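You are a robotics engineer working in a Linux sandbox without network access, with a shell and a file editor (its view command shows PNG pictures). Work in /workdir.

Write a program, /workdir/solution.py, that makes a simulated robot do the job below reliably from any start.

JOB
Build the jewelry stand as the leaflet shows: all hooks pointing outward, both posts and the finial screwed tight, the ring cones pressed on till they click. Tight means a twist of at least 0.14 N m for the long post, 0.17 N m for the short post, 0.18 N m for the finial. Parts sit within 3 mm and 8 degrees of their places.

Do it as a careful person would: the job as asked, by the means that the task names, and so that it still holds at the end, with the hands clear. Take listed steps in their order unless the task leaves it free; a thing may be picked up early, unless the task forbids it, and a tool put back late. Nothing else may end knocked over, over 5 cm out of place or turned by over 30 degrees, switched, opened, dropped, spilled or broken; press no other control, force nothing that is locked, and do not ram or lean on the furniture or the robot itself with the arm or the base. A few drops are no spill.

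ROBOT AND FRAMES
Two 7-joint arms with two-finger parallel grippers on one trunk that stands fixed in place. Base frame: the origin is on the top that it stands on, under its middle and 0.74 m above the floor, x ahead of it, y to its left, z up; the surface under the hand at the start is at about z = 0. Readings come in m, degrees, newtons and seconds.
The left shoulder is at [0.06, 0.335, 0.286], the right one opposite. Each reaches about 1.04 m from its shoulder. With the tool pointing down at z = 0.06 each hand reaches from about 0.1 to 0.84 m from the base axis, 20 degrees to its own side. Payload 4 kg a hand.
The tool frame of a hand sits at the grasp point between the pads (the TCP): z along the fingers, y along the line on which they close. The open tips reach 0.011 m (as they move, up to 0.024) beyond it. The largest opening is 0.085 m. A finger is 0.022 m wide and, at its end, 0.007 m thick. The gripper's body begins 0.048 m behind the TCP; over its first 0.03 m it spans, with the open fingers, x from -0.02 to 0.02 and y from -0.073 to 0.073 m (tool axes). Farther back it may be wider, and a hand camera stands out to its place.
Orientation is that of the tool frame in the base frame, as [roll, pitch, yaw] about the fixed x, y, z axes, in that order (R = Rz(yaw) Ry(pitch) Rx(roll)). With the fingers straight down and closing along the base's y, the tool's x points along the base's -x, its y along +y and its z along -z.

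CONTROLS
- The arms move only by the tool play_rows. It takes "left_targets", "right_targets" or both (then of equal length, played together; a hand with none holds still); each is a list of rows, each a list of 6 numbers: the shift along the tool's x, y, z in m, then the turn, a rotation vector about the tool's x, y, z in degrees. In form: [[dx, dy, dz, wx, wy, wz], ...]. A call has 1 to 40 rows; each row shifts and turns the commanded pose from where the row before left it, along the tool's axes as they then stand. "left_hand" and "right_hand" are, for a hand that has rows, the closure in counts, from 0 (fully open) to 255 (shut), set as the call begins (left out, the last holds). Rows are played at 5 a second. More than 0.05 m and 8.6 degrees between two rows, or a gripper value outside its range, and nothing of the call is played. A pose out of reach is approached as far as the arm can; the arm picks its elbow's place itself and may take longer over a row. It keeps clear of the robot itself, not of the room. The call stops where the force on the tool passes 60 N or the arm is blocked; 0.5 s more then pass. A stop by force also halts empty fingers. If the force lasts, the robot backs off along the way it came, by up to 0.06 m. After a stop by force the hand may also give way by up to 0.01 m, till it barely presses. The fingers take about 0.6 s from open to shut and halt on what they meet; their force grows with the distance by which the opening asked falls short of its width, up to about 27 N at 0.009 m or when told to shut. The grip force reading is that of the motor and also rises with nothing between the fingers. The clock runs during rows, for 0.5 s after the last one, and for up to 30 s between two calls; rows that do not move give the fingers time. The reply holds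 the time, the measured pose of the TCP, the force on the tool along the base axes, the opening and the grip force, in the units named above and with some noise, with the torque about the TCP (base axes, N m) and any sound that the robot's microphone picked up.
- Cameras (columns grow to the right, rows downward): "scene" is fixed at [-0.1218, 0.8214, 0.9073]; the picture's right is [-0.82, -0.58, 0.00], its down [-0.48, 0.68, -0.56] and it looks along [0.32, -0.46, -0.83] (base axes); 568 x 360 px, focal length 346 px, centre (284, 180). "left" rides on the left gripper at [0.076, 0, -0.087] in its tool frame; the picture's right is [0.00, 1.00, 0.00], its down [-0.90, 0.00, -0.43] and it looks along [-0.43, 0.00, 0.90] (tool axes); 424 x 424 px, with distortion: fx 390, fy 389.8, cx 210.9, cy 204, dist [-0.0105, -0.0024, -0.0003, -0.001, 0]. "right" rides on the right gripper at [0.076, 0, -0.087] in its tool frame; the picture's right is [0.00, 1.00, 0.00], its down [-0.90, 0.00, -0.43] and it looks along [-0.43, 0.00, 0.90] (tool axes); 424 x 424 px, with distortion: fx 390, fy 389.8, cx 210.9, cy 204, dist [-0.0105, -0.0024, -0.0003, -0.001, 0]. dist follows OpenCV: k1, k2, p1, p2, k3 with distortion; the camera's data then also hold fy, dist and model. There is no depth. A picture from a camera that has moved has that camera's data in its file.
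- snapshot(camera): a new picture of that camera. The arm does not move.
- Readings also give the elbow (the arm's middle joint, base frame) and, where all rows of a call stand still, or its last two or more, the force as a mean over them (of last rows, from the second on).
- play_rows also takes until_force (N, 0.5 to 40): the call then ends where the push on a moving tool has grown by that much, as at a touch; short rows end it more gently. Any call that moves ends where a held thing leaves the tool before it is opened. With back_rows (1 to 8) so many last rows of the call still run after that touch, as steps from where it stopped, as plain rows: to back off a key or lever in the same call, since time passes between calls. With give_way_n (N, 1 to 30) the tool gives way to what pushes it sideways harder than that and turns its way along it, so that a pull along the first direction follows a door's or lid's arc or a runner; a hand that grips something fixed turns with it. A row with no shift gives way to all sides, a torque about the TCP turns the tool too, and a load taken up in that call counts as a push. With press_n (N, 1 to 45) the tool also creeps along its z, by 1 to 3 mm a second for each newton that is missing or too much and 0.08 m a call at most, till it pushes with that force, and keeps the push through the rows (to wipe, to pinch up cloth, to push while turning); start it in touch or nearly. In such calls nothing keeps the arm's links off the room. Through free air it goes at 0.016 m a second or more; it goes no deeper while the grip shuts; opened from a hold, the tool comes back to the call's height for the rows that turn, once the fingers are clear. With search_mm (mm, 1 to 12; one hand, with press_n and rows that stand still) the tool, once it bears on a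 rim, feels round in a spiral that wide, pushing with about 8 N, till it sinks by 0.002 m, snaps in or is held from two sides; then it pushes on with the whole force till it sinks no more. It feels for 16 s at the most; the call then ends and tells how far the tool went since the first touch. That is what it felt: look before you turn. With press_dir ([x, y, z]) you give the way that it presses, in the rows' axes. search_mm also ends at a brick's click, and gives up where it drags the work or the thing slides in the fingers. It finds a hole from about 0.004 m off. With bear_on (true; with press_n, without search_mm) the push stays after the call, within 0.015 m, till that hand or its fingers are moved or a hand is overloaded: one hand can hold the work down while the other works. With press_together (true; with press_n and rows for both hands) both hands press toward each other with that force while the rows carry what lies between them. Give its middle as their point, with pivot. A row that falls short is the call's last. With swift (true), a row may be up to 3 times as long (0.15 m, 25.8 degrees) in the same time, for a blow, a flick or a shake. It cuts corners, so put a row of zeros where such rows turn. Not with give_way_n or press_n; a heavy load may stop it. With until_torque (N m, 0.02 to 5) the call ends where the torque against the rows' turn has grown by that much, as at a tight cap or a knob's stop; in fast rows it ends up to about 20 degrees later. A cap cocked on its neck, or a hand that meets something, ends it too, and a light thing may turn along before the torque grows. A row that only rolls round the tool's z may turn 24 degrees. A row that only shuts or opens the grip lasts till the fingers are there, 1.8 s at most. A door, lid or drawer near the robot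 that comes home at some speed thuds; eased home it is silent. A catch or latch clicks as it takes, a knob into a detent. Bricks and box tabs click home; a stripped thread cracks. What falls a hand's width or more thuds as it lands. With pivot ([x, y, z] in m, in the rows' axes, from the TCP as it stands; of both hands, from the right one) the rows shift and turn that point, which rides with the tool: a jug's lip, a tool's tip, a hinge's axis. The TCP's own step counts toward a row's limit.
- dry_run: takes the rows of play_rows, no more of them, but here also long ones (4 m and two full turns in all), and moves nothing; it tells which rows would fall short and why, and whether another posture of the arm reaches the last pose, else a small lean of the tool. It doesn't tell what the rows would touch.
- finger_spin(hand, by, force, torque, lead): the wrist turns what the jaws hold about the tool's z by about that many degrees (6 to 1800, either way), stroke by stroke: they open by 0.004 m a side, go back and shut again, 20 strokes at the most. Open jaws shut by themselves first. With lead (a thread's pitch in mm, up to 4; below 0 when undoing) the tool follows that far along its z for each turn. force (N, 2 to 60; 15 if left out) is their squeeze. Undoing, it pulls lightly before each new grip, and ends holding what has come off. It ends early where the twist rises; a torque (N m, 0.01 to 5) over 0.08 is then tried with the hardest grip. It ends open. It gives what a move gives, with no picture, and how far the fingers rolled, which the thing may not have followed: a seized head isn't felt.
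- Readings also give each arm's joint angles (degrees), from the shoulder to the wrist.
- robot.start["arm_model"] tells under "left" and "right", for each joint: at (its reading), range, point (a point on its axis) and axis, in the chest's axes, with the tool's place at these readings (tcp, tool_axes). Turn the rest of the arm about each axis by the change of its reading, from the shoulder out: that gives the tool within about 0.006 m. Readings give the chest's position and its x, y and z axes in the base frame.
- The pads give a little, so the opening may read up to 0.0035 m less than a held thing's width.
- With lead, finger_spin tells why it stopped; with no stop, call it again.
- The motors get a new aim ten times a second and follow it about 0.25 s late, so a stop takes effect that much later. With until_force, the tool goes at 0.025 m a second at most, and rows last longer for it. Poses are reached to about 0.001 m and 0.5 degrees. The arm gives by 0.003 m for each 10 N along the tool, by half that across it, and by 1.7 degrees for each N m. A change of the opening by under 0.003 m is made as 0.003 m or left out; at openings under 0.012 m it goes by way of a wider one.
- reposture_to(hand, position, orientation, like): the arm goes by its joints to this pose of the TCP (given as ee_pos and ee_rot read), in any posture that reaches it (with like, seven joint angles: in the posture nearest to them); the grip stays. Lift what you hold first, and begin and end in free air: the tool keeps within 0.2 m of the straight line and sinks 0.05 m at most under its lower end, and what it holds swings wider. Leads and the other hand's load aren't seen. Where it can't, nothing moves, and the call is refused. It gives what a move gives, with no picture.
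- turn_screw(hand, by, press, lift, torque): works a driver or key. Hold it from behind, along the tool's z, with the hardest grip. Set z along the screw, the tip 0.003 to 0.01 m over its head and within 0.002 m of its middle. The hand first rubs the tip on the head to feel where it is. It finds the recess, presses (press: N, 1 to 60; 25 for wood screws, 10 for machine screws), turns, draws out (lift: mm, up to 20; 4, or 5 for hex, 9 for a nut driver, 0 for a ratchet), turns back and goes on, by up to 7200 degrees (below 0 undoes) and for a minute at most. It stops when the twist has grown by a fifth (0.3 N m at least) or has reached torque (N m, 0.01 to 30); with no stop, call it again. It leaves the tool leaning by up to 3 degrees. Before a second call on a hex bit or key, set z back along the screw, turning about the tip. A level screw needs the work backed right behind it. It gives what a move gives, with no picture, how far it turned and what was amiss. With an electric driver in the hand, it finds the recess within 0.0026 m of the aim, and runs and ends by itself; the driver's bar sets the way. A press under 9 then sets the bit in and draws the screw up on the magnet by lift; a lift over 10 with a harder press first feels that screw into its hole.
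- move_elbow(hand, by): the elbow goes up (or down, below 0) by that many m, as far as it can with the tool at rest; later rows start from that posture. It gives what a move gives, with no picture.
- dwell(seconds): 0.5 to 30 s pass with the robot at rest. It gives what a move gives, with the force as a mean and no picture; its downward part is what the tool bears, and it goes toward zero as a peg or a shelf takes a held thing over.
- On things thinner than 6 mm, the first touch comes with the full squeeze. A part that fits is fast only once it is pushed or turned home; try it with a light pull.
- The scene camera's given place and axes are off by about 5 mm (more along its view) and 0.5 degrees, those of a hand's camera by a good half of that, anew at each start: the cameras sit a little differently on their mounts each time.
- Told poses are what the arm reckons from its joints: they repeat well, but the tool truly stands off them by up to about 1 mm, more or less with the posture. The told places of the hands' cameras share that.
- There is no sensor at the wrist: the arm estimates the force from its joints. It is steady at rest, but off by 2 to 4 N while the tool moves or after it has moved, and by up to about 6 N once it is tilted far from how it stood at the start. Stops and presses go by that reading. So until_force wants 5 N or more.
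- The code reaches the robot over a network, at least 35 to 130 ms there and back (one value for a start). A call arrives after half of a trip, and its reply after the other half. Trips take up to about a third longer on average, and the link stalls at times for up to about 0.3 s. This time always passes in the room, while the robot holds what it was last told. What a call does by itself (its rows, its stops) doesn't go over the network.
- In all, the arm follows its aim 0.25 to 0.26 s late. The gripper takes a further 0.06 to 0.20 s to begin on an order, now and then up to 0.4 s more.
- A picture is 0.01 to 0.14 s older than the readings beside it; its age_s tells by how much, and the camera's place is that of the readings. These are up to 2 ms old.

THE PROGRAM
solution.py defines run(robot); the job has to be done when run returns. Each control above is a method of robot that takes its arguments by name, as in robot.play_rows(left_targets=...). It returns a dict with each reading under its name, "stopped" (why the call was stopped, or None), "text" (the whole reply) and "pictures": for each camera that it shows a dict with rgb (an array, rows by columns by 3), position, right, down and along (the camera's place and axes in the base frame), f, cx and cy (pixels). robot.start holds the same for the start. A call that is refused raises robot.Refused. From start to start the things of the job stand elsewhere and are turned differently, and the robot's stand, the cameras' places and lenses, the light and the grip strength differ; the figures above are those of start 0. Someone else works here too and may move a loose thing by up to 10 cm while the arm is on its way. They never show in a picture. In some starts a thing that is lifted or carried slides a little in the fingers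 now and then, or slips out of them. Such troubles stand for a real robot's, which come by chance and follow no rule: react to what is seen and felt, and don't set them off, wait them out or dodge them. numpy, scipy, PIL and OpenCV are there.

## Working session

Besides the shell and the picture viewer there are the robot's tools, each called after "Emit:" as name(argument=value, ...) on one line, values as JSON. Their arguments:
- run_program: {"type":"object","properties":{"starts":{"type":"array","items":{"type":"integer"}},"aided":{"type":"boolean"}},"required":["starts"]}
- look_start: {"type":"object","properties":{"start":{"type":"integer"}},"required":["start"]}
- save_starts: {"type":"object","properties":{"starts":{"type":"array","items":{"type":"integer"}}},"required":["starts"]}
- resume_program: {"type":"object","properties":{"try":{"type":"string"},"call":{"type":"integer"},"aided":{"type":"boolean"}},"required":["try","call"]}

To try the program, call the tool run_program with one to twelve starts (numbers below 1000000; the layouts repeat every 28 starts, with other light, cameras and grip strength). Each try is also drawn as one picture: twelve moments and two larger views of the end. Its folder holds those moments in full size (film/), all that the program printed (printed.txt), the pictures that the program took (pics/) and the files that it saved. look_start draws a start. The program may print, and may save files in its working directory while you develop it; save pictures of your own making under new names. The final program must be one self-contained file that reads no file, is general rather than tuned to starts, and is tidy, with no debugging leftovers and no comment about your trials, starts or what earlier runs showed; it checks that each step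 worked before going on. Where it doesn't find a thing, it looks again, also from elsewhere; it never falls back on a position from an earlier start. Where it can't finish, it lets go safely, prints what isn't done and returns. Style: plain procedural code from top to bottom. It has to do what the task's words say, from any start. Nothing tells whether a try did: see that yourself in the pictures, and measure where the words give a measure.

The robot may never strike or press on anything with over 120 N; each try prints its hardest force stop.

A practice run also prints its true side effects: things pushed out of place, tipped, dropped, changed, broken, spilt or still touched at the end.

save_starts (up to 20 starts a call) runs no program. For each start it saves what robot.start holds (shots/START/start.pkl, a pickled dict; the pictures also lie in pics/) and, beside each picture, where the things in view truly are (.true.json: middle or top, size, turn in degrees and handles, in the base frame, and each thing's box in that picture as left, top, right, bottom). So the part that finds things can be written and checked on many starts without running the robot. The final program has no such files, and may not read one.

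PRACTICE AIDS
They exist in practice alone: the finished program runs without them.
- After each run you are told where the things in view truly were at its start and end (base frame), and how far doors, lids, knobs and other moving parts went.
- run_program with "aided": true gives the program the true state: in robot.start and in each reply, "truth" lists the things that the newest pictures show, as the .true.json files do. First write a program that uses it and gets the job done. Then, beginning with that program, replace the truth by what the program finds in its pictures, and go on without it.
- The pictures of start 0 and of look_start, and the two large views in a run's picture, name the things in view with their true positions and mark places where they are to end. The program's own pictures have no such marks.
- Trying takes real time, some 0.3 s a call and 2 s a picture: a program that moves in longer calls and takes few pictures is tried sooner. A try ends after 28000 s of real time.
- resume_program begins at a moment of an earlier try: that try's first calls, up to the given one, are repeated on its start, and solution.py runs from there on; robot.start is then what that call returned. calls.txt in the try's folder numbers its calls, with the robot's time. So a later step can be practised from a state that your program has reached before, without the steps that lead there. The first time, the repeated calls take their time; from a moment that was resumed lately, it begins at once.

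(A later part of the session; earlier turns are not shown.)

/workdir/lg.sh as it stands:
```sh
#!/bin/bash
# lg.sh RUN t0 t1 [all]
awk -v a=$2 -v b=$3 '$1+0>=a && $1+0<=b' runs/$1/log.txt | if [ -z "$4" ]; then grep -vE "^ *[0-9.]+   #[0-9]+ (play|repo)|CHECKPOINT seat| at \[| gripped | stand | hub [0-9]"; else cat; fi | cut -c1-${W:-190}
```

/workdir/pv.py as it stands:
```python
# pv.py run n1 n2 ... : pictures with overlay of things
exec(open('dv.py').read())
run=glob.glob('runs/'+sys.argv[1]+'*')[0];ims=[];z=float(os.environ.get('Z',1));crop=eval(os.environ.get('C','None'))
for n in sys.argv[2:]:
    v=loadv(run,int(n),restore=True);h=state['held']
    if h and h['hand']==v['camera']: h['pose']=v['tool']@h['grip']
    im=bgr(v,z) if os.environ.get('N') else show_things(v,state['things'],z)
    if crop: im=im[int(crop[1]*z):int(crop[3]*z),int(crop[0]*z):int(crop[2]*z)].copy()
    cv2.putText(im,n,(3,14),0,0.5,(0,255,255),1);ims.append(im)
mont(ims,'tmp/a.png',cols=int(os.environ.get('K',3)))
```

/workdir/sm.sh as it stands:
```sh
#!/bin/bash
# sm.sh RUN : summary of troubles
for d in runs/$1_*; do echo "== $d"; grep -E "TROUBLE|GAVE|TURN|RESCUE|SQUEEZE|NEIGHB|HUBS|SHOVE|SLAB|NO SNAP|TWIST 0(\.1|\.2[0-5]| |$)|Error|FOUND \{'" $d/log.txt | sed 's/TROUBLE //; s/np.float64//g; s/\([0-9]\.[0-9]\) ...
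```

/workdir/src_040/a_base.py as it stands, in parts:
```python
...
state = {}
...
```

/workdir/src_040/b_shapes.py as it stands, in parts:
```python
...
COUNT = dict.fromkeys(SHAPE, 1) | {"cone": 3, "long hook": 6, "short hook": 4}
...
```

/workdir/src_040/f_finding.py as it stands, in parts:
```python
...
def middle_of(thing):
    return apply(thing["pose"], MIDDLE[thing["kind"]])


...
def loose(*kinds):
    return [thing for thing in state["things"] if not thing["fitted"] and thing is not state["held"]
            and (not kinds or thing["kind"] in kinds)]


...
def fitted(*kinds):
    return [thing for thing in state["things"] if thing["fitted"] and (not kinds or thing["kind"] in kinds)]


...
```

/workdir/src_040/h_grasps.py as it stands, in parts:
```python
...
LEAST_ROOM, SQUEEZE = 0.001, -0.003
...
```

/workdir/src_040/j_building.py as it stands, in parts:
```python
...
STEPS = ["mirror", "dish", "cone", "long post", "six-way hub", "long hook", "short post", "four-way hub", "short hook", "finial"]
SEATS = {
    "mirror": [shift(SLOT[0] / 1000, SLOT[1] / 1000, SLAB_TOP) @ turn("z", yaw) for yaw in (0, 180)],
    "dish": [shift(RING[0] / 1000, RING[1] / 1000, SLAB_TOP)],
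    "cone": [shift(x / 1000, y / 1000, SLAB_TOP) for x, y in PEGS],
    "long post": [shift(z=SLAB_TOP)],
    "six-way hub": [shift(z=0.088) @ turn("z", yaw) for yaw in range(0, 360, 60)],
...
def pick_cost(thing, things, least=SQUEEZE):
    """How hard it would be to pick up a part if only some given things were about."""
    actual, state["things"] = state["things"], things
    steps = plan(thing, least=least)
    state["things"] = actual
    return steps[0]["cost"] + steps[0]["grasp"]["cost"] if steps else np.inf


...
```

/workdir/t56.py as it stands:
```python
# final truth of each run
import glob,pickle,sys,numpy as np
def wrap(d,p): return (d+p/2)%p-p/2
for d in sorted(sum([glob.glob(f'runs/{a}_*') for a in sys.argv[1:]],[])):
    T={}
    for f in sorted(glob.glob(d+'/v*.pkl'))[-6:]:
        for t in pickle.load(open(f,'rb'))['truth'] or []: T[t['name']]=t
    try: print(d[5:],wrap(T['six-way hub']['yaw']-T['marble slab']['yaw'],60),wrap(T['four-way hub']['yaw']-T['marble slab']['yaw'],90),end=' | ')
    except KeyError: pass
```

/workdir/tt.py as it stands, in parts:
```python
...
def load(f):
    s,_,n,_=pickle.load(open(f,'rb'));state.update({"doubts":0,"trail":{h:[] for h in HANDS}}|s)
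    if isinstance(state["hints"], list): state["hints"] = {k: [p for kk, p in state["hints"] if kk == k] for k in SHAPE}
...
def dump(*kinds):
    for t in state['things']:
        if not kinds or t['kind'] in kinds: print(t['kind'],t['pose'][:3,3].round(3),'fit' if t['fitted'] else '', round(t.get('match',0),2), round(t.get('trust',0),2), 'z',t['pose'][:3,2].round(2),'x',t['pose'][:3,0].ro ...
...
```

Emit:
run_program(starts=[1120,1122,1125,1126,1130,1132,1133,1134,1135,1136,1137,1138], aided=true)

```text
start 1120: the program ran to its end; ended at 1979 s after 724 calls; force stops 0; side effects: none; picture: runs/040_start1120/film.png
truly, at the start (base frame, m): marble slab middle [0.29, 0.25, 0.016], turned -90.0 degrees; earring dish middle [0.132, 0.675, 0.013], turned -169.0 degrees; two-sided mirror middle [0.369, 0.499, 0.041], turned -87.0 degrees; six-way hub middle [0.461, 0.276, 0.013], turned -48.0 degrees; long hook middle [0.39, -0.034, 0.007], turned -126.0 degrees; long hook middle [0.508, 0.093, 0.007], turned 133.0 degrees; long hook middle [0.065, 0.239, 0.007], turned 159.0 degrees; long hook middle [0.411, -0.163, 0.007], turned 1.0 degrees; long hook middle [0.222, -0.179, 0.007], turned -167.0 degrees; long hook middle [0.126, 0.15, 0.007], turned -42.0 degrees; four-way hub middle [0.471, 0.625, 0.013], turned 163.0 degrees; short hook middle [0.339, 0.62, 0.007], turned 101.0 degrees; short hook middle [0.244, 0.452, 0.007], turned -80.0 degrees; short hook middle [0.591, 0.5, 0.007], turned -21.0 degrees; ring cone middle [0.243, 0.037, 0.008], turned -134.0 degrees; ring cone middle [0.163, 0.281, 0.008], turned 9.0 degrees
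truly, at the end (base frame, m): marble slab middle [0.29, 0.25, 0.016], turned -90.0 degrees; earring dish middle [0.263, 0.357, 0.031], turned 121.0 degrees; two-sided mirror middle [0.336, 0.35, 0.059], turned -90.0 degrees; six-way hub middle [0.289, 0.25, 0.101], turned -29.0 degrees; long hook middle [0.231, 0.281, 0.108], turned 151.0 degrees; long hook middle [0.233, 0.216, 0.108], turned -149.0 degrees; long hook middle [0.291, 0.184, 0.108], turned -88.0 degrees; long hook middle [0.348, 0.218, 0.106], turned -29.0 degrees; long hook middle [0.288, 0.316, 0.107], turned 91.0 degrees; long hook middle [0.346, 0.284, 0.108], turned 31.0 degrees; four-way hub middle [0.29, 0.25, 0.167], turned 91.0 degrees; short hook middle [0.345, 0.251, 0.174], turned 1.0 degrees; short hook middle [0.291, 0.195, 0.174], turned -89.0 degrees; short hook middle [0.289, 0.306, 0.174], turned 89.0 degrees; short hook middle [0.234, 0.249, 0.174], turned -179.0 degrees; ring cone middle [0.33, 0.16, 0.047], turned -92.0 degrees
[] 1979 2838

start 1122: the program ran to its end; ended at 1926 s after 711 calls; force stops 0; side effects: none; picture: runs/040_start1122/film.png
truly, at the start (base frame, m): marble slab middle [0.285, -0.148, 0.016], turned -90.0 degrees; earring dish middle [0.146, 0.033, 0.013], turned -146.0 degrees; two-sided mirror middle [0.318, 0.07, 0.041], turned -101.0 degrees; six-way hub middle [0.495, -0.368, 0.013], turned -84.0 degrees; long hook middle [0.125, -0.125, 0.007], turned 32.0 degrees; long hook middle [0.442, -0.141, 0.007], turned 123.0 degrees; long hook middle [0.172, -0.574, 0.007], turned -71.0 degrees; long hook middle [0.512, -0.48, 0.007], turned -128.0 degrees; long hook middle [0.161, -0.376, 0.007], turned -158.0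 degrees; four-way hub middle [0.5, 0.173, 0.013], turned 76.0 degrees; short hook middle [0.351, 0.216, 0.007], turned 142.0 degrees; short hook middle [0.155, 0.308, 0.007], turned 79.0 degrees; short hook middle [0.232, 0.136, 0.008], turned 73.0 degrees; ring cone middle [0.406, -0.273, 0.008], turned 98.0 degrees; ring cone middle [0.149, -0.344, 0.008], turned -69.0 degrees; ring cone middle [0.247, -0.554, 0.008], turned -38.0 degrees
truly, at the end (base frame, m): marble slab middle [0.285, -0.148, 0.016], turned -90.0 degrees; earring dish middle [0.257, -0.039, 0.031], turned -177.0 degrees; two-sided mirror middle [0.331, -0.047, 0.059], turned -90.0 degrees; six-way hub middle [0.285, -0.147, 0.101], turned -29.0 degrees; long hook middle [0.285, -0.082, 0.108], turned 89.0 degrees; long hook middle [0.227, -0.115, 0.106], turned 151.0 degrees; long hook middle [0.229, -0.181, 0.108], turned -149.0 degrees; long hook middle [0.342, -0.113, 0.106], turned 31.0 degrees; long hook middle [0.285, -0.214, 0.106], turned -89.0 degrees; long hook middle [0.342, -0.18, 0.108], turned -29.0 degrees; four-way hub middle [0.285, -0.147, 0.167], turned 3.0 degrees; short hook middle [0.229, -0.151, 0.174], turned -177.0 degrees; short hook middle [0.341, -0.144, 0.174], turned 3.0 degrees; short hook middle [0.288, -0.203, 0.174], turned -88.0 degrees; short hook middle [0.283, -0.092, 0.174], turned 90.0 degrees; ring cone middle [0.245, -0.238, 0.047], turned 66.0 degrees
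[] 1926 2825

start 1125: the program ran to its end; ended at 1815 s after 671 calls; force stops 0; side effects: none; picture: runs/040_start1125/film.png
truly, at the start (base frame, m): marble slab middle [0.277, 0.046, 0.016], turned -93.0 degrees; earring dish middle [0.185, 0.277, 0.013], turned 23.0 degrees; two-sided mirror middle [0.31, 0.258, 0.041], turned -95.0 degrees; six-way hub middle [0.47, -0.157, 0.013], turned 80.0 degrees; long hook middle [0.56, -0.261, 0.007], turned -22.0 degrees; long hook middle [0.407, -0.48, 0.007], turned -17.0 degrees; long hook middle [0.125, -0.411, 0.007], turned 85.0 degrees; long hook middle [0.493, -0.351, 0.009], turned -22.0 degrees; four-way hub middle [0.475, 0.278, 0.013], turned -91.0 degrees; short hook middle [0.51, 0.035, 0.007], turned 99.0 degrees; ring cone middle [0.46, -0.258, 0.008], turned 53.0 degrees; ring cone middle [0.1, -0.188, 0.008], turned -106.0 degrees; ring cone middle [0.149, -0.008, 0.008], turned -174.0 degrees; long post middle [0.435, 0.03, 0.054], turned -110.0 degrees; short post middle [0.509, 0.413, 0.013], turned 51.0 degrees; finial middle [0.495, -0.048, 0.014], turned -50.0 degrees
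truly, at the end (base frame, m): marble slab middle [0.277, 0.046, 0.016], turned -93.0 degrees; earring dish middle [0.256, 0.155, 0.031], turned 71.0 degrees; two-sided mirror middle [0.329, 0.143, 0.059], turned -93.0 degrees; six-way hub middle [0.277, 0.045, 0.101], turned 91.0 degrees; long hook middle [0.279, -0.021, 0.108], turned -89.0 degrees; long hook middle [0.22, 0.01, 0.106], turned -149.0 degrees; long hook middle [0.335, 0.014, 0.108], turned -27.0 degrees; long hook middle [0.334, 0.079, 0.108], turned 31.0 degrees; long hook middle [0.22, 0.078, 0.108], turned 148.0 degrees; long hook middle [0.276, 0.112, 0.106], turned 91.0 degrees; four-way hub middle [0.278, 0.045, 0.167], turned -90.0 degrees; short hook middle [0.277, -0.01, 0.174], turned -91.0 degrees; short hook middle [0.333, 0.045, 0.174], turned -1.0 degrees; short hook middle [0.222, 0.046, 0.174], turned 180.0 degrees; short hook middle [0.278, 0.101, 0.174], turned 89.0 degrees; ring cone middle [0.232, -0.042, 0.047], turned -9.0 degrees
[] 1814 2651

start 1126: the program ran to its end; ended at 2026 s after 791 calls; force stops 0; side effects: none; picture: runs/040_start1126/film.png
truly, at the start (base frame, m): marble slab middle [0.29, 0.05, 0.016], turned -90.0 degrees; earring dish middle [0.355, 0.405, 0.013], turned -124.0 degrees; two-sided mirror middle [0.351, 0.276, 0.041], turned -94.0 degrees; six-way hub middle [0.47, -0.325, 0.013], turned 99.0 degrees; long hook middle [0.435, 0.105, 0.007], turned -33.0 degrees; long hook middle [0.418, 0.016, 0.007], turned 148.0 degrees; long hook middle [0.129, -0.063, 0.007], turned -51.0 degrees; long hook middle [0.484, -0.141, 0.007], turned 121.0 degrees; long hook middle [0.17, -0.366, 0.007], turned -73.0 degrees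; long hook middle [0.149, -0.266, 0.007], turned 62.0 degrees; four-way hub middle [0.458, 0.221, 0.013], turned -152.0 degrees; short hook middle [0.428, 0.356, 0.007], turned 89.0 degrees; short hook middle [0.116, 0.26, 0.007], turned 93.0 degrees; short hook middle [0.584, 0.374, 0.007], turned -165.0 degrees; short hook middle [0.466, 0.423, 0.007], turned 172.0 degrees; ring cone middle [0.249, -0.177, 0.008], turned -80.0 degrees
truly, at the end (base frame, m): marble slab middle [0.29, 0.05, 0.016], turned -90.0 degrees; earring dish middle [0.262, 0.158, 0.031], turned -175.0 degrees; two-sided mirror middle [0.336, 0.15, 0.059], turned -90.0 degrees; six-way hub middle [0.289, 0.05, 0.101], turned 150.0 degrees; long hook middle [0.346, 0.017, 0.108], turned -30.0 degrees; long hook middle [0.233, 0.084, 0.108], turned 148.0 degrees; long hook middle [0.231, 0.017, 0.106], turned -150.0 degrees; long hook middle [0.289, -0.017, 0.106], turned -90.0 degrees; long hook middle [0.347, 0.083, 0.106], turned 30.0 degrees; long hook middle [0.29, 0.117, 0.106], turned 90.0 degrees; four-way hub middle [0.29, 0.05, 0.167], turned -177.0 degrees; short hook middle [0.346, 0.053, 0.174], turned 3.0 degrees; short hook middle [0.288, 0.106, 0.174], turned 90.0 degrees; short hook middle [0.293, -0.006, 0.174], turned -86.0 degrees; short hook middle [0.234, 0.047, 0.174], turned -176.0 degrees; ring cone middle [0.29, -0.075, 0.047], turned 1.0 degrees
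[] 2026 3006

start 1130: the program ran to its end; ended at 2423 s after 899 calls; force stops 0; side effects: none; picture: runs/040_start1130/film.png
truly, at the start (base frame, m): marble slab middle [0.24, 0.0, 0.016], turned -90.0 degrees; earring dish middle [0.536, 0.275, 0.013], turned -109.0 degrees; two-sided mirror middle [0.216, 0.224, 0.041], turned -81.0 degrees; six-way hub middle [0.416, -0.305, 0.013], turned -85.0 degrees; long hook middle [0.454, 0.114, 0.007], turned 75.0 degrees; long hook middle [0.304, -0.335, 0.007], turned -84.0 degrees; long hook middle [0.193, -0.241, 0.007], turned 113.0 degrees; long hook middle [0.24, -0.502, 0.007], turned -105.0 degrees; long hook middle [0.182, -0.391, 0.007], turned 121.0 degrees; four-way hub middle [0.415, 0.215, 0.013], turned -90.0 degrees; short hook middle [0.358, 0.133, 0.007], turned -67.0 degrees; ring cone middle [0.4, -0.015, 0.008], turned -47.0 degrees; ring cone middle [0.39, -0.19, 0.008], turned 131.0 degrees; ring cone middle [0.404, -0.42, 0.008], turned -54.0 degrees; long post middle [0.408, -0.066, 0.054], turned -86.0 degrees; short post middle [0.32, 0.404, 0.013], turned 85.0 degrees
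truly, at the end (base frame, m): marble slab middle [0.24, 0.0, 0.016], turned -90.0 degrees; earring dish middle [0.212, 0.108, 0.031], turned -98.0 degrees; two-sided mirror middle [0.286, 0.099, 0.059], turned -90.0 degrees; six-way hub middle [0.24, 0.0, 0.101], turned -28.0 degrees; long hook middle [0.298, -0.032, 0.108], turned -29.0 degrees; long hook middle [0.238, 0.067, 0.106], turned 92.0 degrees; long hook middle [0.183, 0.032, 0.108], turned 150.0 degrees; long hook middle [0.242, -0.066, 0.108], turned -88.0 degrees; long hook middle [0.297, 0.034, 0.108], turned 31.0 degrees; long hook middle [0.184, -0.035, 0.106], turned -148.0 degrees; four-way hub middle [0.24, 0.0, 0.167], turned -91.0 degrees; short hook middle [0.184, 0.001, 0.174], turned 179.0 degrees; short hook middle [0.24, -0.056, 0.174], turned -90.0 degrees; short hook middle [0.241, 0.056, 0.174], turned 89.0 degrees; short hook middle [0.296, 0.0, 0.174], turned 0.0 degrees; ring cone middle [0.2, -0.09, 0.047], turned -60.0 degrees
[] 2423 3499

start 1132: the program ran to its end; ended at 1769 s after 643 calls; force stops 0; side effects: none; picture: runs/040_start1132/film.png
truly, at the start (base frame, m): marble slab middle [0.29, 0.35, 0.016], turned -90.0 degrees; earring dish middle [0.172, 0.479, 0.013], turned 76.0 degrees; two-sided mirror middle [0.3, 0.571, 0.041], turned -123.0 degrees; six-way hub middle [0.452, 0.518, 0.013], turned 92.0 degrees; long hook middle [0.503, 0.007, 0.007], turned 152.0 degrees; long hook middle [0.399, 0.105, 0.007], turned -17.0 degrees; long hook middle [0.154, 0.387, 0.007], turned -155.0 degrees; long hook middle [0.078, -0.009, 0.007], turned 91.0 degrees; long hook middle [0.453, -0.072, 0.007], turned -1.0 degrees; four-way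 hub middle [0.114, 0.682, 0.013], turned -129.0 degrees; short hook middle [0.153, 0.823, 0.007], turned -142.0 degrees; short hook middle [0.416, 0.76, 0.007], turned 127.0 degrees; short hook middle [0.304, 0.868, 0.007], turned 72.0 degrees; short hook middle [0.349, 0.768, 0.007], turned 83.0 degrees; ring cone middle [0.407, 0.267, 0.008], turned -113.0 degrees; long post middle [0.462, 0.338, 0.054], turned -67.0 degrees
truly, at the end (base frame, m): marble slab middle [0.29, 0.35, 0.016], turned -90.0 degrees; earring dish middle [0.261, 0.458, 0.031], turned 42.0 degrees; two-sided mirror middle [0.333, 0.45, 0.059], turned -90.0 degrees; six-way hub middle [0.29, 0.35, 0.101], turned 87.0 degrees; long hook middle [0.287, 0.284, 0.108], turned -93.0 degrees; long hook middle [0.235, 0.385, 0.108], turned 147.0 degrees; long hook middle [0.294, 0.415, 0.108], turned 87.0 degrees; long hook middle [0.349, 0.38, 0.108], turned 27.0 degrees; long hook middle [0.346, 0.315, 0.108], turned -33.0 degrees; long hook middle [0.232, 0.319, 0.108], turned -152.0 degrees; four-way hub middle [0.29, 0.35, 0.167], turned 178.0 degrees; short hook middle [0.345, 0.348, 0.174], turned -1.0 degrees; short hook middle [0.291, 0.406, 0.174], turned 89.0 degrees; short hook middle [0.234, 0.352, 0.174], turned 178.0 degrees; short hook middle [0.287, 0.294, 0.174], turned -93.0 degrees; ring cone middle [0.25, 0.26, 0.047], turned -58.0 degrees
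[] 1769 2670

start 1133: the program ran to its end; ended at 2353 s after 824 calls; force stops 0; side effects: none; picture: runs/040_start1133/film.png
truly, at the start (base frame, m): marble slab middle [0.382, 0.254, 0.016], turned -135.0 degrees; earring dish middle [0.359, 0.456, 0.013], turned 11.0 degrees; two-sided mirror middle [0.601, 0.359, 0.041], turned -140.0 degrees; six-way hub middle [0.351, 0.004, 0.013], turned -138.0 degrees; long hook middle [0.526, 0.134, 0.007], turned -75.0 degrees; long hook middle [0.183, 0.086, 0.007], turned 7.0 degrees; long hook middle [0.037, 0.157, 0.009], turned 150.0 degrees; long hook middle [0.121, -0.083, 0.007], turned 50.0 degrees; long hook middle [0.226, -0.196, 0.007], turned -35.0 degrees; long hook middle [0.274, -0.058, 0.007], turned -113.0 degrees; four-way hub middle [0.661, 0.273, 0.013], turned -46.0 degrees; short hook middle [0.719, 0.449, 0.007], turned -46.0 degrees; short hook middle [0.531, 0.584, 0.007], turned -165.0 degrees; short hook middle [0.457, 0.474, 0.007], turned -52.0 degrees; short hook middle [0.64, 0.49, 0.007], turned 79.0 degrees; ring cone middle [0.449, 0.172, 0.008], turned 180.0 degrees
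truly, at the end (base frame, m): marble slab middle [0.382, 0.255, 0.016], turned -135.0 degrees; earring dish middle [0.439, 0.351, 0.031], turned -26.0 degrees; two-sided mirror middle [0.485, 0.293, 0.059], turned -135.0 degrees; six-way hub middle [0.382, 0.254, 0.101], turned -135.0 degrees; long hook middle [0.399, 0.189, 0.106], turned -75.0 degrees; long hook middle [0.367, 0.318, 0.108], turned 102.0 degrees; long hook middle [0.335, 0.207, 0.108], turned -136.0 degrees; long hook middle [0.318, 0.272, 0.108], turned 164.0 degrees; long hook middle [0.429, 0.3, 0.108], turned 44.0 degrees; long hook middle [0.446, 0.236, 0.106], turned -15.0 degrees; four-way hub middle [0.382, 0.254, 0.167], turned 49.0 degrees; short hook middle [0.345, 0.213, 0.174], turned -133.0 degrees; short hook middle [0.424, 0.217, 0.174], turned -41.0 degrees; short hook middle [0.34, 0.291, 0.174], turned 138.0 degrees; short hook middle [0.419, 0.296, 0.174], turned 48.0 degrees; ring cone middle [0.347, 0.163, 0.047], turned 136.0 degrees
[] 2353 3406

start 1134: the program ran to its end; ended at 2002 s after 742 calls; force stops 0; side effects: none; picture: runs/040_start1134/film.png
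truly, at the start (base frame, m): marble slab middle [0.304, -0.148, 0.016], turned -89.0 degrees; earring dish middle [0.101, -0.107, 0.013], turned -95.0 degrees; two-sided mirror middle [0.34, 0.059, 0.041], turned -85.0 degrees; six-way hub middle [0.463, -0.356, 0.013], turned -93.0 degrees; long hook middle [0.446, -0.507, 0.007], turned 173.0 degrees; long hook middle [0.024, -0.192, 0.007], turned 40.0 degrees; long hook middle [0.237, -0.511, 0.009], turned -102.0 degrees; long hook middle [0.401, -0.587, 0.007], turned 68.0 degrees; long hook middle [0.156, -0.433, 0.007], turned 90.0 degrees; four-way hub middle [0.362, 0.222, 0.013], turned -93.0 degrees; short hook middle [0.144, 0.066, 0.007], turned 158.0 degrees; short hook middle [0.485, 0.152, 0.007], turned -143.0 degrees; ring cone middle [0.37, -0.366, 0.008], turned 56.0 degrees; ring cone middle [0.246, -0.589, 0.008], turned -34.0 degrees; ring cone middle [0.452, -0.438, 0.008], turned 173.0 degrees; long post middle [0.425, -0.274, 0.054], turned -89.0 degrees
truly, at the end (base frame, m): marble slab middle [0.304, -0.148, 0.016], turned -90.0 degrees; earring dish middle [0.275, -0.04, 0.031], turned -163.0 degrees; two-sided mirror middle [0.349, -0.047, 0.059], turned -90.0 degrees; six-way hub middle [0.303, -0.148, 0.101], turned -30.0 degrees; long hook middle [0.302, -0.214, 0.108], turned -92.0 degrees; long hook middle [0.246, -0.181, 0.108], turned -151.0 degrees; long hook middle [0.247, -0.115, 0.108], turned 149.0 degrees; long hook middle [0.305, -0.082, 0.108], turned 88.0 degrees; long hook middle [0.361, -0.115, 0.106], turned 30.0 degrees; long hook middle [0.36, -0.182, 0.108], turned -31.0 degrees; four-way hub middle [0.304, -0.148, 0.167], turned 177.0 degrees; short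 hook middle [0.36, -0.151, 0.174], turned -3.0 degrees; short hook middle [0.307, -0.093, 0.174], turned 87.0 degrees; short hook middle [0.301, -0.205, 0.174], turned -94.0 degrees; short hook middle [0.249, -0.145, 0.174], turned 177.0 degrees; ring cone middle [0.305, -0.273, 0.047], turned -146.0 degrees
[] 2002 2956

start 1135: the program ran to its end; ended at 1906 s after 688 calls; force stops 0; side effects: none; picture: runs/040_start1135/film.png
truly, at the start (base frame, m): marble slab middle [0.289, 0.26, 0.016], turned -90.0 degrees; earring dish middle [0.562, 0.584, 0.013], turned -79.0 degrees; two-sided mirror middle [0.315, 0.466, 0.041], turned -90.0 degrees; six-way hub middle [0.449, 0.021, 0.013], turned -170.0 degrees; long hook middle [0.239, 0.004, 0.007], turned 169.0 degrees; long hook middle [0.134, -0.081, 0.007], turned -22.0 degrees; long hook middle [0.5, -0.176, 0.007], turned -36.0 degrees; long hook middle [0.133, 0.063, 0.007], turned 71.0 degrees; long hook middle [0.228, -0.059, 0.007], turned 173.0 degrees; long hook middle [0.575, -0.012, 0.007], turned -3.0 degrees; four-way hub middle [0.451, 0.337, 0.013], turned -50.0 degrees; short hook middle [0.472, 0.661, 0.007], turned -170.0 degrees; short hook middle [0.35, 0.71, 0.007], turned 119.0 degrees; short hook middle [0.426, 0.586, 0.007], turned 71.0 degrees; ring cone middle [0.386, -0.072, 0.008], turned 24.0 degrees; ring cone middle [0.129, -0.042, 0.008], turned -116.0 degrees
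truly, at the end (base frame, m): marble slab middle [0.29, 0.259, 0.016], turned -90.0 degrees; earring dish middle [0.262, 0.368, 0.031], turned -89.0 degrees; two-sided mirror middle [0.336, 0.359, 0.059], turned -90.0 degrees; six-way hub middle [0.29, 0.259, 0.101], turned -150.0 degrees; long hook middle [0.348, 0.227, 0.106], turned -30.0 degrees; long hook middle [0.347, 0.293, 0.106], turned 30.0 degrees; long hook middle [0.289, 0.325, 0.108], turned 90.0 degrees; long hook middle [0.232, 0.292, 0.108], turned 150.0 degrees; long hook middle [0.29, 0.193, 0.106], turned -90.0 degrees; long hook middle [0.232, 0.226, 0.106], turned -150.0 degrees; four-way hub middle [0.289, 0.259, 0.167], turned -90.0 degrees; short hook middle [0.288, 0.204, 0.174], turned -92.0 degrees; short hook middle [0.345, 0.259, 0.174], turned -1.0 degrees; short hook middle [0.289, 0.316, 0.174], turned 90.0 degrees; short hook middle [0.233, 0.26, 0.174], turned 180.0 degrees; ring cone middle [0.249, 0.169, 0.047], turned 26.0 degrees
[] 1906 2781

start 1136: the program ran to its end; ended at 2149 s after 810 calls; force stops 0; side effects: none; picture: runs/040_start1136/film.png
truly, at the start (base frame, m): marble slab middle [0.29, -0.05, 0.016], turned -90.0 degrees; earring dish middle [0.507, -0.047, 0.013], turned -170.0 degrees; six-way hub middle [0.526, -0.377, 0.013], turned 91.0 degrees; long hook middle [0.269, -0.248, 0.007], turned 89.0 degrees; long hook middle [0.283, -0.528, 0.007], turned 180.0 degrees; long hook middle [0.474, -0.15, 0.007], turned -92.0 degrees; long hook middle [0.095, -0.426, 0.007], turned -96.0 degrees; long hook middle [0.228, -0.599, 0.007], turned -136.0 degrees; long hook middle [0.435, -0.539, 0.007], turned -32.0 degrees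; four-way hub middle [0.489, 0.193, 0.013], turned -95.0 degrees; short hook middle [0.385, 0.205, 0.007], turned -114.0 degrees; short hook middle [0.483, 0.07, 0.007], turned -106.0 degrees; ring cone middle [0.183, -0.276, 0.008], turned -126.0 degrees; ring cone middle [0.405, -0.256, 0.008], turned -149.0 degrees; ring cone middle [0.383, -0.353, 0.008], turned -93.0 degrees; long post middle [0.396, -0.159, 0.054], turned -90.0 degrees
truly, at the end (base frame, m): marble slab middle [0.29, -0.05, 0.016], turned -90.0 degrees; earring dish middle [0.263, 0.059, 0.031], turned 179.0 degrees; six-way hub middle [0.29, -0.05, 0.101], turned 150.0 degrees; long hook middle [0.232, -0.083, 0.106], turned -150.0 degrees; long hook middle [0.348, -0.081, 0.108], turned -26.0 degrees; long hook middle [0.292, -0.116, 0.108], turned -86.0 degrees; long hook middle [0.233, -0.018, 0.108], turned 151.0 degrees; long hook middle [0.289, 0.016, 0.108], turned 91.0 degrees; long hook middle [0.348, -0.017, 0.106], turned 30.0 degrees; four-way hub middle [0.29, -0.05, 0.167], turned -91.0 degrees; short hook middle [0.346, -0.05, 0.174], turned 0.0 degrees; short hook middle [0.289, -0.106, 0.174], turned -92.0 degrees; short hook middle [0.291, 0.005, 0.174], turned 87.0 degrees; short hook middle [0.235, -0.05, 0.174], turned 179.0 degrees; ring cone middle [0.33, -0.14, 0.047], turned 123.0 degrees; ring cone middle [0.25, -0.14, 0.047], turned 58.0 degrees
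[] 2149 3087

start 1137: the program ran to its end; ended at 2223 s after 801 calls; force stops 0; side effects: none; picture: runs/040_start1137/film.png
truly, at the start (base frame, m): marble slab middle [0.29, 0.35, 0.016], turned -90.0 degrees; earring dish middle [0.386, 0.789, 0.013], turned -92.0 degrees; two-sided mirror middle [0.273, 0.555, 0.041], turned -81.0 degrees; six-way hub middle [0.422, 0.077, 0.013], turned -69.0 degrees; long hook middle [0.489, 0.308, 0.007], turned -79.0 degrees; long hook middle [0.15, 0.4, 0.007], turned 79.0 degrees; long hook middle [0.264, 0.083, 0.007], turned 125.0 degrees; long hook middle [0.285, -0.184, 0.007], turned 96.0 degrees; long hook middle [0.106, 0.038, 0.007], turned -107.0 degrees; long hook middle [0.518, -0.081, 0.007], turned -79.0 degrees; four-way hub middle [0.485, 0.623, 0.013], turned 94.0 degrees; short hook middle [0.354, 0.637, 0.007], turned 120.0 degrees; short hook middle [0.329, 0.718, 0.007], turned -76.0 degrees; ring cone middle [0.19, 0.089, 0.008], turned -11.0 degrees; ring cone middle [0.159, 0.238, 0.008], turned -154.0 degrees; ring cone middle [0.224, -0.028, 0.008], turned 137.0 degrees
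truly, at the end (base frame, m): marble slab middle [0.29, 0.35, 0.016], turned -90.0 degrees; earring dish middle [0.263, 0.458, 0.031], turned -144.0 degrees; two-sided mirror middle [0.336, 0.45, 0.059], turned -90.0 degrees; six-way hub middle [0.29, 0.351, 0.101], turned -30.0 degrees; long hook middle [0.347, 0.382, 0.108], turned 27.0 degrees; long hook middle [0.348, 0.318, 0.106], turned -30.0 degrees; long hook middle [0.289, 0.417, 0.106], turned 91.0 degrees; long hook middle [0.232, 0.382, 0.108], turned 151.0 degrees; long hook middle [0.232, 0.316, 0.106], turned -150.0 degrees; long hook middle [0.29, 0.285, 0.108], turned -89.0 degrees; four-way hub middle [0.29, 0.35, 0.167], turned 86.0 degrees; short hook middle [0.234, 0.353, 0.174], turned 177.0 degrees; short hook middle [0.346, 0.346, 0.174], turned -6.0 degrees; short hook middle [0.287, 0.295, 0.174], turned -94.0 degrees; short hook middle [0.294, 0.406, 0.174], turned 86.0 degrees; ring cone middle [0.33, 0.26, 0.047], turned 10.0 degrees
[] 2223 3266

start 1138: the program ran to its end; ended at 1848 s after 708 calls; force stops 0; side effects: none; picture: runs/040_start1138/film.png
truly, at the start (base frame, m): marble slab middle [0.311, -0.243, 0.016], turned -88.0 degrees; earring dish middle [0.123, 0.077, 0.013], turned 95.0 degrees; six-way hub middle [0.497, -0.524, 0.013], turned -69.0 degrees; long hook middle [0.071, -0.664, 0.007], turned -81.0 degrees; long hook middle [0.175, -0.65, 0.007], turned 65.0 degrees; long hook middle [0.235, -0.733, 0.009], turned -22.0 degrees; long hook middle [0.169, -0.37, 0.007], turned -97.0 degrees; long hook middle [0.202, -0.478, 0.007], turned 138.0 degrees; long hook middle [0.404, -0.671, 0.007], turned -77.0 degrees; four-way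 hub middle [0.468, -0.049, 0.013], turned -176.0 degrees; short hook middle [0.091, -0.058, 0.007], turned 132.0 degrees; short hook middle [0.497, 0.17, 0.007], turned -134.0 degrees; ring cone middle [0.431, -0.154, 0.008], turned 100.0 degrees; ring cone middle [0.366, -0.77, 0.008], turned -134.0 degrees; ring cone middle [0.394, -0.54, 0.008], turned -12.0 degrees; long post middle [0.433, -0.264, 0.054], turned -112.0 degrees
truly, at the end (base frame, m): marble slab middle [0.311, -0.245, 0.016], turned -88.0 degrees; earring dish middle [0.279, -0.138, 0.031], turned 48.0 degrees; two-sided mirror middle [0.353, -0.143, 0.059], turned -88.0 degrees; six-way hub middle [0.311, -0.245, 0.101], turned -29.0 degrees; long hook middle [0.255, -0.279, 0.108], turned -148.0 degrees; long hook middle [0.369, -0.276, 0.108], turned -29.0 degrees; long hook middle [0.368, -0.211, 0.108], turned 29.0 degrees; long hook middle [0.254, -0.212, 0.108], turned 149.0 degrees; long hook middle [0.31, -0.179, 0.108], turned 92.0 degrees; long hook middle [0.312, -0.311, 0.108], turned -89.0 degrees; four-way hub middle [0.312, -0.245, 0.167], turned -179.0 degrees; short hook middle [0.256, -0.246, 0.174], turned -178.0 degrees; short hook middle [0.313, -0.3, 0.174], turned -88.0 degrees; short hook middle [0.31, -0.189, 0.174], turned 90.0 degrees; short hook middle [0.367, -0.244, 0.174], turned 0.0 degrees; ring cone middle [0.274, -0.336, 0.047], turned -78.0 degrees
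[] 1848 2735
```

```bash
cd /workdir && cp -r src src_040 2>/dev/null; W=800 ./sm.sh 040 2>&1 | grep -v '^$'; python t56.py 040
```

```text
== runs/040_start1120
56 FOUND {'long hook': 5} | 56 RESCUE long hook [0.0 0.2 0.007 ] inf 89.168 | 1150 TURN 4.7 | 1633 short hook lies otherwise than expected | 1672 TURN 3.2 | 1973 HUBS [(-0.4), (-0.9)] | 
== runs/040_start1122
377 there was no way to fit a cone | 377 NEIGHBOUR long hook | 390 there was no way to fit a cone | 1083 TURN -1.5 | 1430 there is no room to grip short hook | 1528 short hook slipped out of fingers | 1590 TURN 2.1 | 1920 HUBS [(-2.5), (0.4)] | 
== runs/040_start1125
122 mirror slipped out of fingers | 828 long hook slipped out of fingers | 1382 short hook was not gripped well | 1387 short hook is not where it was | 1469 TURN 6.0 | 1524 finial slipped out of fingers | 1807 HUBS [(-2.8), (-1.4)] | 
== runs/040_start1126
163 stand does not look as expected | 169 SLAB [-0.0  0.0 -0.0] [0.0 0.2] | 226 left arm finds no clear way | 1621 there was no way to fit a short hook | 1689 TURN 7.2 | 2019 HUBS [(-2.9), (-2.3)] | 
== runs/040_start1130
83 RESCUE finial [0.1 0.0 0.0] inf 354.9 | 183 dish is not where it was | 1125 there was no way to fit a long hook | 1141 long hook does not look as expected | 1154 there was no way to fit a long hook | 1367 a long hook was missing | 1389 there was no way to fit a long hook | 1397 long hook is not where it was | 1397 SQUEEZE long hook 617.5 | 1435 there was no way to fit a long hook | 1493 TURN 2.9 | 1747 left arm finds no clear way | 1980 there was no way to fit a short hook | 2120 TURN 6.5 | 2415 HUBS [(-1.8), (0.5)] | 
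== runs/040_start1132
220 cone does not look as expected | 957 TURN 2.9 | 1219 there was no way to fit a four-way hub | 1426 short hook lies otherwise than expected | 1463 TURN 6.1 | 1764 HUBS [(0.7), (1.8)] | 
== runs/040_start1133
784 long hook slipped out of fingers | 990 long hook was not gripped well | 1013 long hook does not look as expected | 1099 there was no way to fit a long hook | 1130 SQUEEZE long hook 916.0 | 1186 there was no way to fit a long hook | 1246 TURN 3.2 | 1520 four-way hub slipped out of fingers | 1709 there was no way to fit a short hook | 1722 SQUEEZE short hook 510.0 | 1757 short hook slipped out of fingers | 1776 there was no way to fit a short hook | 1850 a short hook was missing | 1863 there was no way to fit a short hook | 1863 SHOVE short hook [ 0.      0.7  0.4  0.5 -0.9  0.0] [0.5 0.4 0.0] | 1919 there was no way to fit a short hook | 1945 there is no place to look from | 2031 TURN 2.3 | 2348 HUBS [(-1.2), (-4.2)] | 
== runs/040_start1134
78 RESCUE finial [ 0.4 -0.1  0.0] 359.7 15.2 | 394 cone is not where it was | 1012 TURN 2.5 | 1304 short hook does not look as expected | 1520 short hook sits badly in fingers | 1658 TURN 6.154 | 1995 HUBS [(-0.2), (3.2)] | 
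== runs/040_start1135
1050 TURN -4.1 | 1288 four-way hub was not gripped well | 1295 four-way hub is not where it was | 1460 short hook lies otherwise than expected | 1589 TURN 7.4 | 1623 finial lies otherwise than expected | 1901 HUBS [(-0.4), (-0.0)] | 
== runs/040_start1136
310 cone slipped out of fingers | 435 cone does not look as expected | 829 long hook slipped out of fingers | 1113 long hook lies otherwise than expected | 1124 long hook does not look as expected | 1206 TURN -2.4 | 1238 short post is not where it was | 1495 short hook slipped out of fingers | 1612 there was no way to fit a short hook | 1724 short hook slipped out of fingers | 1841 TURN 6.3 | 2142 HUBS [(-1.2), (0.7)] | 
== runs/040_start1137
65 RESCUE long hook [0.1 0.3 0.007 ] inf 84.8 | 310 right arm finds no clear way | 344 cone does not look as expected | 830 there is no room to grip long hook | 941 there was no way to fit a long hook | 959 long hook does not look as expected | 1037 a long hook was missing | 1052 there was no way to fit a long hook | 1052 SQUEEZE long hook 351.9 | 1105 long hook was not gripped well | 1110 there was no way to fit a long hook | 1110 SQUEEZE long hook 471.4 | 1154 long hook was not gripped well | 1162 there was no way to fit a long hook | 1162 SQUEEZE long hook 564.8 | 1215 long hook was not gripped well | 1225 there was no way to fit a long hook | 1225 SQUEEZE long hook 959.6 | 1270 there was no way to fit a long hook | 1357 TURN -7.746 | 1728 short hook does not look as expected | 1887 sho
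== runs/040_start1138
66 RESCUE short post [ 0.1 -0.2  0.0] 507.9 146.7 | 108 right arm finds no clear way | 108 RESCUE short post [ 0.1 -0.2  0.0] 507.9 295.0 | 131 right arm finds no clear way | 1019 TURN 6.6 | 1062 short post does not look as expected | 1411 short hook does not look as expected | 1533 TURN 8.236 | 1842 HUBS [(-0.5), (-1.0)] | 
040_start1120 1.0 1.0 | 040_start1122 1.0 3.0 | 040_start1125 4.0 3.0 | 040_start1126 0.0 3.0 | 040_start1130 2.0 -1.0 | 040_start1132 -3.0 -2.0 | 040_start1133 0.0 4.0 | 040_start1134 0.0 -3.0 | 040_start1135 0.0 0.0 | 040_start1136 0.0 -1.0 | 040_start1137 0.0 -4.0 | 040_start1138 -1.0 -1.0 | 
```

```bash
cd /workdir && W=210 ./lg.sh 040_start1137 935 1275 all | grep -vE "repost|picture|CHECKPOINT|GROWN|REFUSED| sits | stand | hub " | cut -c1-230 | head -60
```

```text
  941.8 TROUBLE there was no way to fit a long hook
  941.8 PLAN long hook [('l', [50], 0, 195, [0.34, 0.08]), ('l', [50], 0, 60, [0.44, 0.05]), ('l', [41], 0, 65, [0.44, 0.05]), ('l', [41], 0, 106, [0.28, 0.39])]
  948.8 spot long hook 0.2115 1.0 [0.3413 0.0827 0.0313]
  959.5 EXAMINED long hook 0.2923 [-0.0854  0.3435 -0.3303  0.0739  0.94    0.004 ]
  959.5 TROUBLE the long hook does not look as expected
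 1037.3 TROUBLE a long hook was missing
 1052.9 TROUBLE there was no way to fit a long hook
 1052.9 SQUEEZE long hook 351.9308
 1094.3 spot long hook 0.8437 1.0 [0.274  0.0579 0.0072]
 1100.6   #447 play_r l {'hand': 183} [0.2675, 0.0534, 0.0639] F [-0.6, -0.1, -1.0] w 0.0239  
 1102.8   #448 play_r l {'uforce': 10} [0.2674, 0.0527, 0.037] F [-1.5, 0.6, 7.3] w 0.0239  
 1102.8 gripped 0.0239 0.014 [-0.0011 -0.0005 -0.0032]
 1103.5   #449 play_r l {'hand': 183} [0.2673, 0.0528, 0.037] F [-1.7, 0.5, 7.3] w 0.0239  
 1105.3   #450 play_r l  [0.268, 0.0529, 0.0948] F [-0.5, 1.7, 1.1] w 0.0239  
 1105.3 TROUBLE the long hook was not gripped well
 1110.3   #452 play_r l {'hand': 0} [0.22, 0.0127, 0.1841] F [-1.0, 0.6, 0.7] w 0.0851  
 1110.3 TROUBLE there was no way to fit a long hook
 1110.3 SQUEEZE long hook 471.4905
 1142.3 spot long hook 0.8523 1.0 [0.2745 0.0576 0.0072]
 1149.7   #456 play_r l {'hand': 183} [0.2677, 0.0527, 0.064] F [-0.7, 0.8, -0.3] w 0.0239  
 1152.2   #457 play_r l {'uforce': 10} [0.268, 0.0525, 0.0374] F [-1.7, 0.9, 1.6] w 0.0239  ['stopped in row 8 (left hand): FORCE; ']
 1152.2 gripped 0.0239 0.014 [-0.0015 -0.0004 -0.0035]
 1152.9   #458 play_r l {'hand': 183} [0.2679, 0.0525, 0.0373] F [-1.8, 1.0, 0.8] w 0.0239  
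 1154.7   #459 play_r l  [0.2678, 0.0537, 0.0973] F [-0.7, 0.4, 0.2] w 0.0239  
 1154.7 TROUBLE the long hook was not gripped well
 1162.8   #461 play_r l {'hand': 0} [0.2078, 0.091, 0.1849] F [-1.1, 1.8, -0.3] w 0.0851  
 1162.8 TROUBLE there was no way to fit a long hook
 1162.8 SQUEEZE long hook 564.8321
 1206.6 spot long hook 0.8524 1.0 [0.2736 0.0574 0.0071]
 1208.8   #465 play_r l {'hand': 183} [0.2669, 0.0529, 0.0631] F [-1.2, 0.2, 1.0] w 0.0245  
 1211.0   #466 play_r l {'uforce': 10} [0.2671, 0.0524, 0.0365] F [-1.8, 1.2, 8.1] w 0.0245  
 1212.1   #467 play_r l {'hand': 255} [0.2667, 0.0529, 0.0335] F [-0.9, -0.3, 0.9] w 0.0  
 1212.1 gripped 0.0 0.014 [-0.0001 -0.0003 -0.    ]
 1213.3   #468 play_r l {'hand': 183} [0.2666, 0.053, 0.0334] F [-0.7, -0.3, 0.7] w 0.0239  
 1215.8   #469 play_r l  [0.2667, 0.0532, 0.0941] F [-0.6, 0.2, 1.6] w 0.0239  
 1215.8 TROUBLE the long hook was not gripped well
 1225.1   #471 play_r l {'hand': 0} [0.3466, 0.1744, 0.1514] F [-2.2, 0.6, 1.4] w 0.0851  
 1225.1 TROUBLE there was no way to fit a long hook
 1225.1 SQUEEZE long hook 959.6311
 1261.7 spot long hook 0.8604 1.0 [0.2794 0.0663 0.0073]
 1265.2   #476 play_r l {'hand': 183} [0.2706, 0.0642, 0.0564] F [-0.5, -0.8, 1.9] w 0.0239  
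 1267.4   #477 play_r l {'uforce': 10} [0.2687, 0.0632, 0.0273] F [-0.9, 0.3, -0.9] w 0.0239  
 1268.4   #478 play_r l {'hand': 255} [0.2701, 0.0632, 0.0259] F [0.4, 0.3, 0.0] w 0.014  
 1268.4 gripped 0.014 0.014 [ 0.0005 -0.0006 -0.0002]
 1270.1   #479 play_r l  [0.2706, 0.0639, 0.0858] F [-0.5, 1.0, -0.7] w 0.014  
 1270.1 TROUBLE there was no way to fit a long hook
 1274.3 grip long hook 0.9359 [0.0002 0.     0.0001] 0.6064
```

```bash
cd /workdir && W=200 ./lg.sh 040_start1137 60 130 | grep -vE "picture|CHECKPOINT|REFUSED" | head -12;  W=200 ./lg.sh 040_start1137 815 835 | grep -vE "CHECKPOINT|REFUSED" | head; cat > t73.py <<'E'
exec(open('tt.py').read())
fs=sorted(glob.glob('runs/040_start1137/c*.pkl'))
load(fs[0]); dump('long hook','slab')
slab=state['slab']['pose']
for th in loose('long hook'):
    if np.linalg.norm(middle_of(th)-slab[:3,3])<.25:
        kinds = STEPS[:STEPS.index(th["kind"])+1]
        stand = [{"kind": kind, "pose": slab @ seat, "fitted": True} for kind in kinds for seat in SEATS[kind][:COUNT[kind]]]
        print(middle_of(th),pick_cost(th,fitted()+stand,LEAST_ROOM),pick_cost(th,fitted()),pick_cost(th,state['things']))
E
python t73.py
```

```text
   65.7 FOUND {}
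   65.7 RESCUE long hook [0.1488 0.3751 0.007 ] inf 84.8372
  103.7 spot long hook 0.86 0.7388 [0.1386 0.3762 0.0071]
  116.0 grip long hook 0.7725 [-0.0004  0.     -0.    ] 0.5074
  123.6 PLAN mirror [('l', [1], 0, 17, [0.27, 0.56]), ('l', [1], 0, 29, [0.34, 0.45])]
  128.6 spot mirror 0.9614 1.0 [ 0.2736  0.5548 -0.    ]
  818.5   #348 picture 64 right
  818.5 grip long hook 0.8865 [-0.0004 -0.0001 -0.0004] 0.9253
  826.2 PLAN long hook [('r', [1], 0, 14, [0.26, -0.19]), ('r', [1], 0, 217, [0.26, 0.33])]
  830.9   #355 picture 65 right
  830.9 spot long hook 0.8016 1.0 [ 0.2637 -0.1893  0.0069]
  830.9 TROUBLE there is no room to grip the long hook
  830.9 PLAN long hook [('l', [0], 0, 81, [0.26, -0.19]), ('l', [0], 0, 175, [0.26, 0.33])]
slab [ 0.29   0.352 -0.   ] fit 0 0 z [ 0. -0.  1.] x [ 0. -1. -0.]
long hook [ 0.522 -0.054  0.007]  0.87 0.94 z [-0.98 -0.18 -0.  ] x [ 0.18 -0.98  0.  ]
long hook [0.492 0.336 0.007]  0.92 1.06 z [-0.99 -0.17 -0.  ] x [ 0.17 -0.99 -0.  ]
long hook [0.275 0.058 0.007]  0.91 1.1 z [ 0.82  0.57 -0.  ] x [-0.57  0.82 -0.  ]
long hook [0.121 0.062 0.007]  0.92 1.13 z [-0.96  0.29 -0.  ] x [-0.29 -0.96 -0.  ]
long hook [0.14  0.377 0.007]  0.92 1.06 z [ 0.98 -0.18 -0.  ] x [ 0.18  0.98 -0.  ]
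long hook [ 0.282 -0.211  0.007]  0.91 1.0 z [ 1.   0.1 -0. ] x [-0.1  1.   0. ]
[0.4829 0.3343 0.007 ] 162.50731158848353 127.8626786547822 162.50731158848353
[0.1488 0.3751 0.007 ] inf 194.83723139075425 194.83723139075425
```

```bash
cd /workdir && grep -B2 "spot long hook 0.8437\|spot long hook 0.8604" runs/040_start1137/log.txt | grep picture; n1=$(grep -B2 "spot long hook 0.8437" runs/040_start1137/log.txt | grep picture | awk '{print $4}'); n2=$(grep -B2 "spot long hook 0.8604" runs/040_start1137/log.txt | grep picture | awk '{print $4}'); python pv.py 040_start1137 $((n1-1)) $n1 $n2
```

```text
 1094.3   #446 picture 90 left
 1261.7   #475 picture 96 left
```

View /workdir/tmp/a.png

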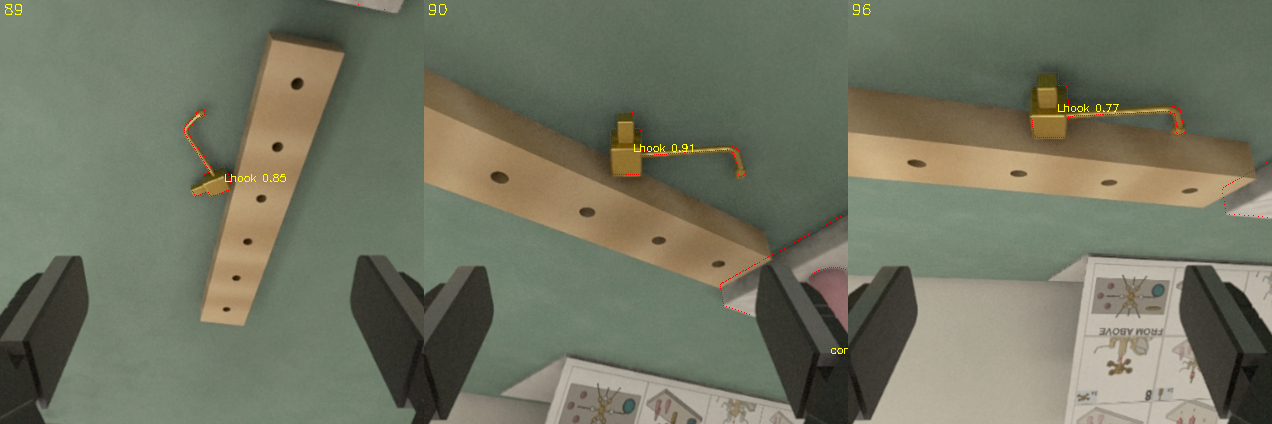

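```bash
cd /workdir && cat final.py && python final.py && head -30 solution.py && grep -n "#" solution.py | head -30 && grep -nE "note\(|checkpoint|truth|pickle|open\(" solution.py; awk '{ if (length($0)>150) n++ } END {print n, "lines over 150"}' solution.py
```

```text
# builds the final solution.py: the sources without the development calls
import glob,re,py_compile,ast
s=''.join(open(f).read() for f in sorted(glob.glob('/workdir/src/[a-z]_*.py')))
s=s.replace('''        except Blocked as trouble:
            note("travel", trouble)
''','''        except Blocked:
            continue
''').replace('note("TROUBLE", trouble)','print(f"At the {kind}: {trouble}.")')
s=re.sub(r'^ *(if [^\n]*: )?(note|checkpoint)\([^\n]*\n','',s,flags=re.M)
assert not re.search(r'\b(note|checkpoint)\(',s)
open('/workdir/solution.py','w').write(s);py_compile.compile('/workdir/solution.py',doraise=True)
tree=ast.parse(s);loads={n.id for n in ast.walk(tree) if isinstance(n,ast.Name) and isinstance(n.ctx,ast.Load)}
for n in tree.body:
    names=[n.name] if isinstance(n,(ast.FunctionDef,ast.ClassDef)) else [m.id for m in ast.walk(n) if isinstance(m,ast.Name) and isinstance(m.ctx,ast.Store)]
    for x in names:
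        if x not in loads and x!='run': print('unused',x)
    if isinstance(n,ast.FunctionDef):
        L={m.id for m in ast.walk(n) if isinstance(m,ast.Name) and isinstance(m.ctx,ast.Load)}
        S={m.id for m in ast.walk(n) if isinstance(m,ast.Name) and isinstance(m.ctx,ast.Store)}
        if S-L-{'_'}: print('unused local',n.name,S-L-{'_'})
import builtins
defined={m.id for m in ast.walk(tree) if isinstance(m,ast.Name) and isinstance(m.ctx,ast.Store)}|{m.arg for m in ast.walk(tree) if isinstance(m,ast.arg)}|{m.name for m in ast.walk(tree) if isinstance(m,(ast.FunctionDef,ast.ClassDef,ast.ExceptHandler))}|{(a.asname or a.name) for m in ast.walk(tree) if isinstance(m,(ast.Import,ast.ImportFrom)) for a in m.names}
print('undefined',loads-defined-set(dir(builtins)),len(s.split('\n')),'lines; longest',max(map(len,s.split('\n'))))
undefined set() 2151 lines; longest 163
from contextlib import suppress
from itertools import islice, takewhile

import cv2
import numpy as np
from scipy.spatial import ConvexHull, cKDTree
from scipy.spatial.transform import Rotation

HANDS = ("left", "right")
OTHER = {"left": "right", "right": "left"}
SHOULDER = {"left": np.array([0.06, 0.33, 0.286]), "right": np.array([0.06, -0.33, 0.286])}
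JOINT_SIGN = {"left": np.array([-1, 1, 1, 1, 1, 1, 1]), "right": np.array([1, 1, -1, 1, -1, 1, -1])}
UPPER_ARM, FOREARM, WRIST_TO_TCP = 0.4208, 0.3144, 0.3095
OPEN = 0.0853
STILL = [0.0] * 6
RANDOM = np.random.default_rng(0)

state = {}


# ---------------------------------------------------------------- poses

def shift(x=0.0, y=0.0, z=0.0):
    pose = np.eye(4)
    pose[:3, 3] = x, y, z
    return pose


def turn(axis, degrees):
    i, j = {"x": (1, 2), "y": (2, 0), "z": (0, 1)}[axis]
21:# ---------------------------------------------------------------- poses
69:# ---------------------------------------------------------------- arm kinematics
103:# ---------------------------------------------------------------- shapes, as lists of convex solids given in millimetres
233:# ---------------------------------------------------------------- pictures
445:# ---------------------------------------------------------------- the room: table edges, the leaflet and low clutter
579:# ---------------------------------------------------------------- moving
821:# ---------------------------------------------------------------- finding things
1003:# ---------------------------------------------------------------- surveying the table
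1176:# ---------------------------------------------------------------- grasps and plans
1436:# ---------------------------------------------------------------- measuring from close by
1529:# ---------------------------------------------------------------- taking and putting down
1694:# ---------------------------------------------------------------- building the stand
2095:# ---------------------------------------------------------------- the whole job
6 lines over 150
```

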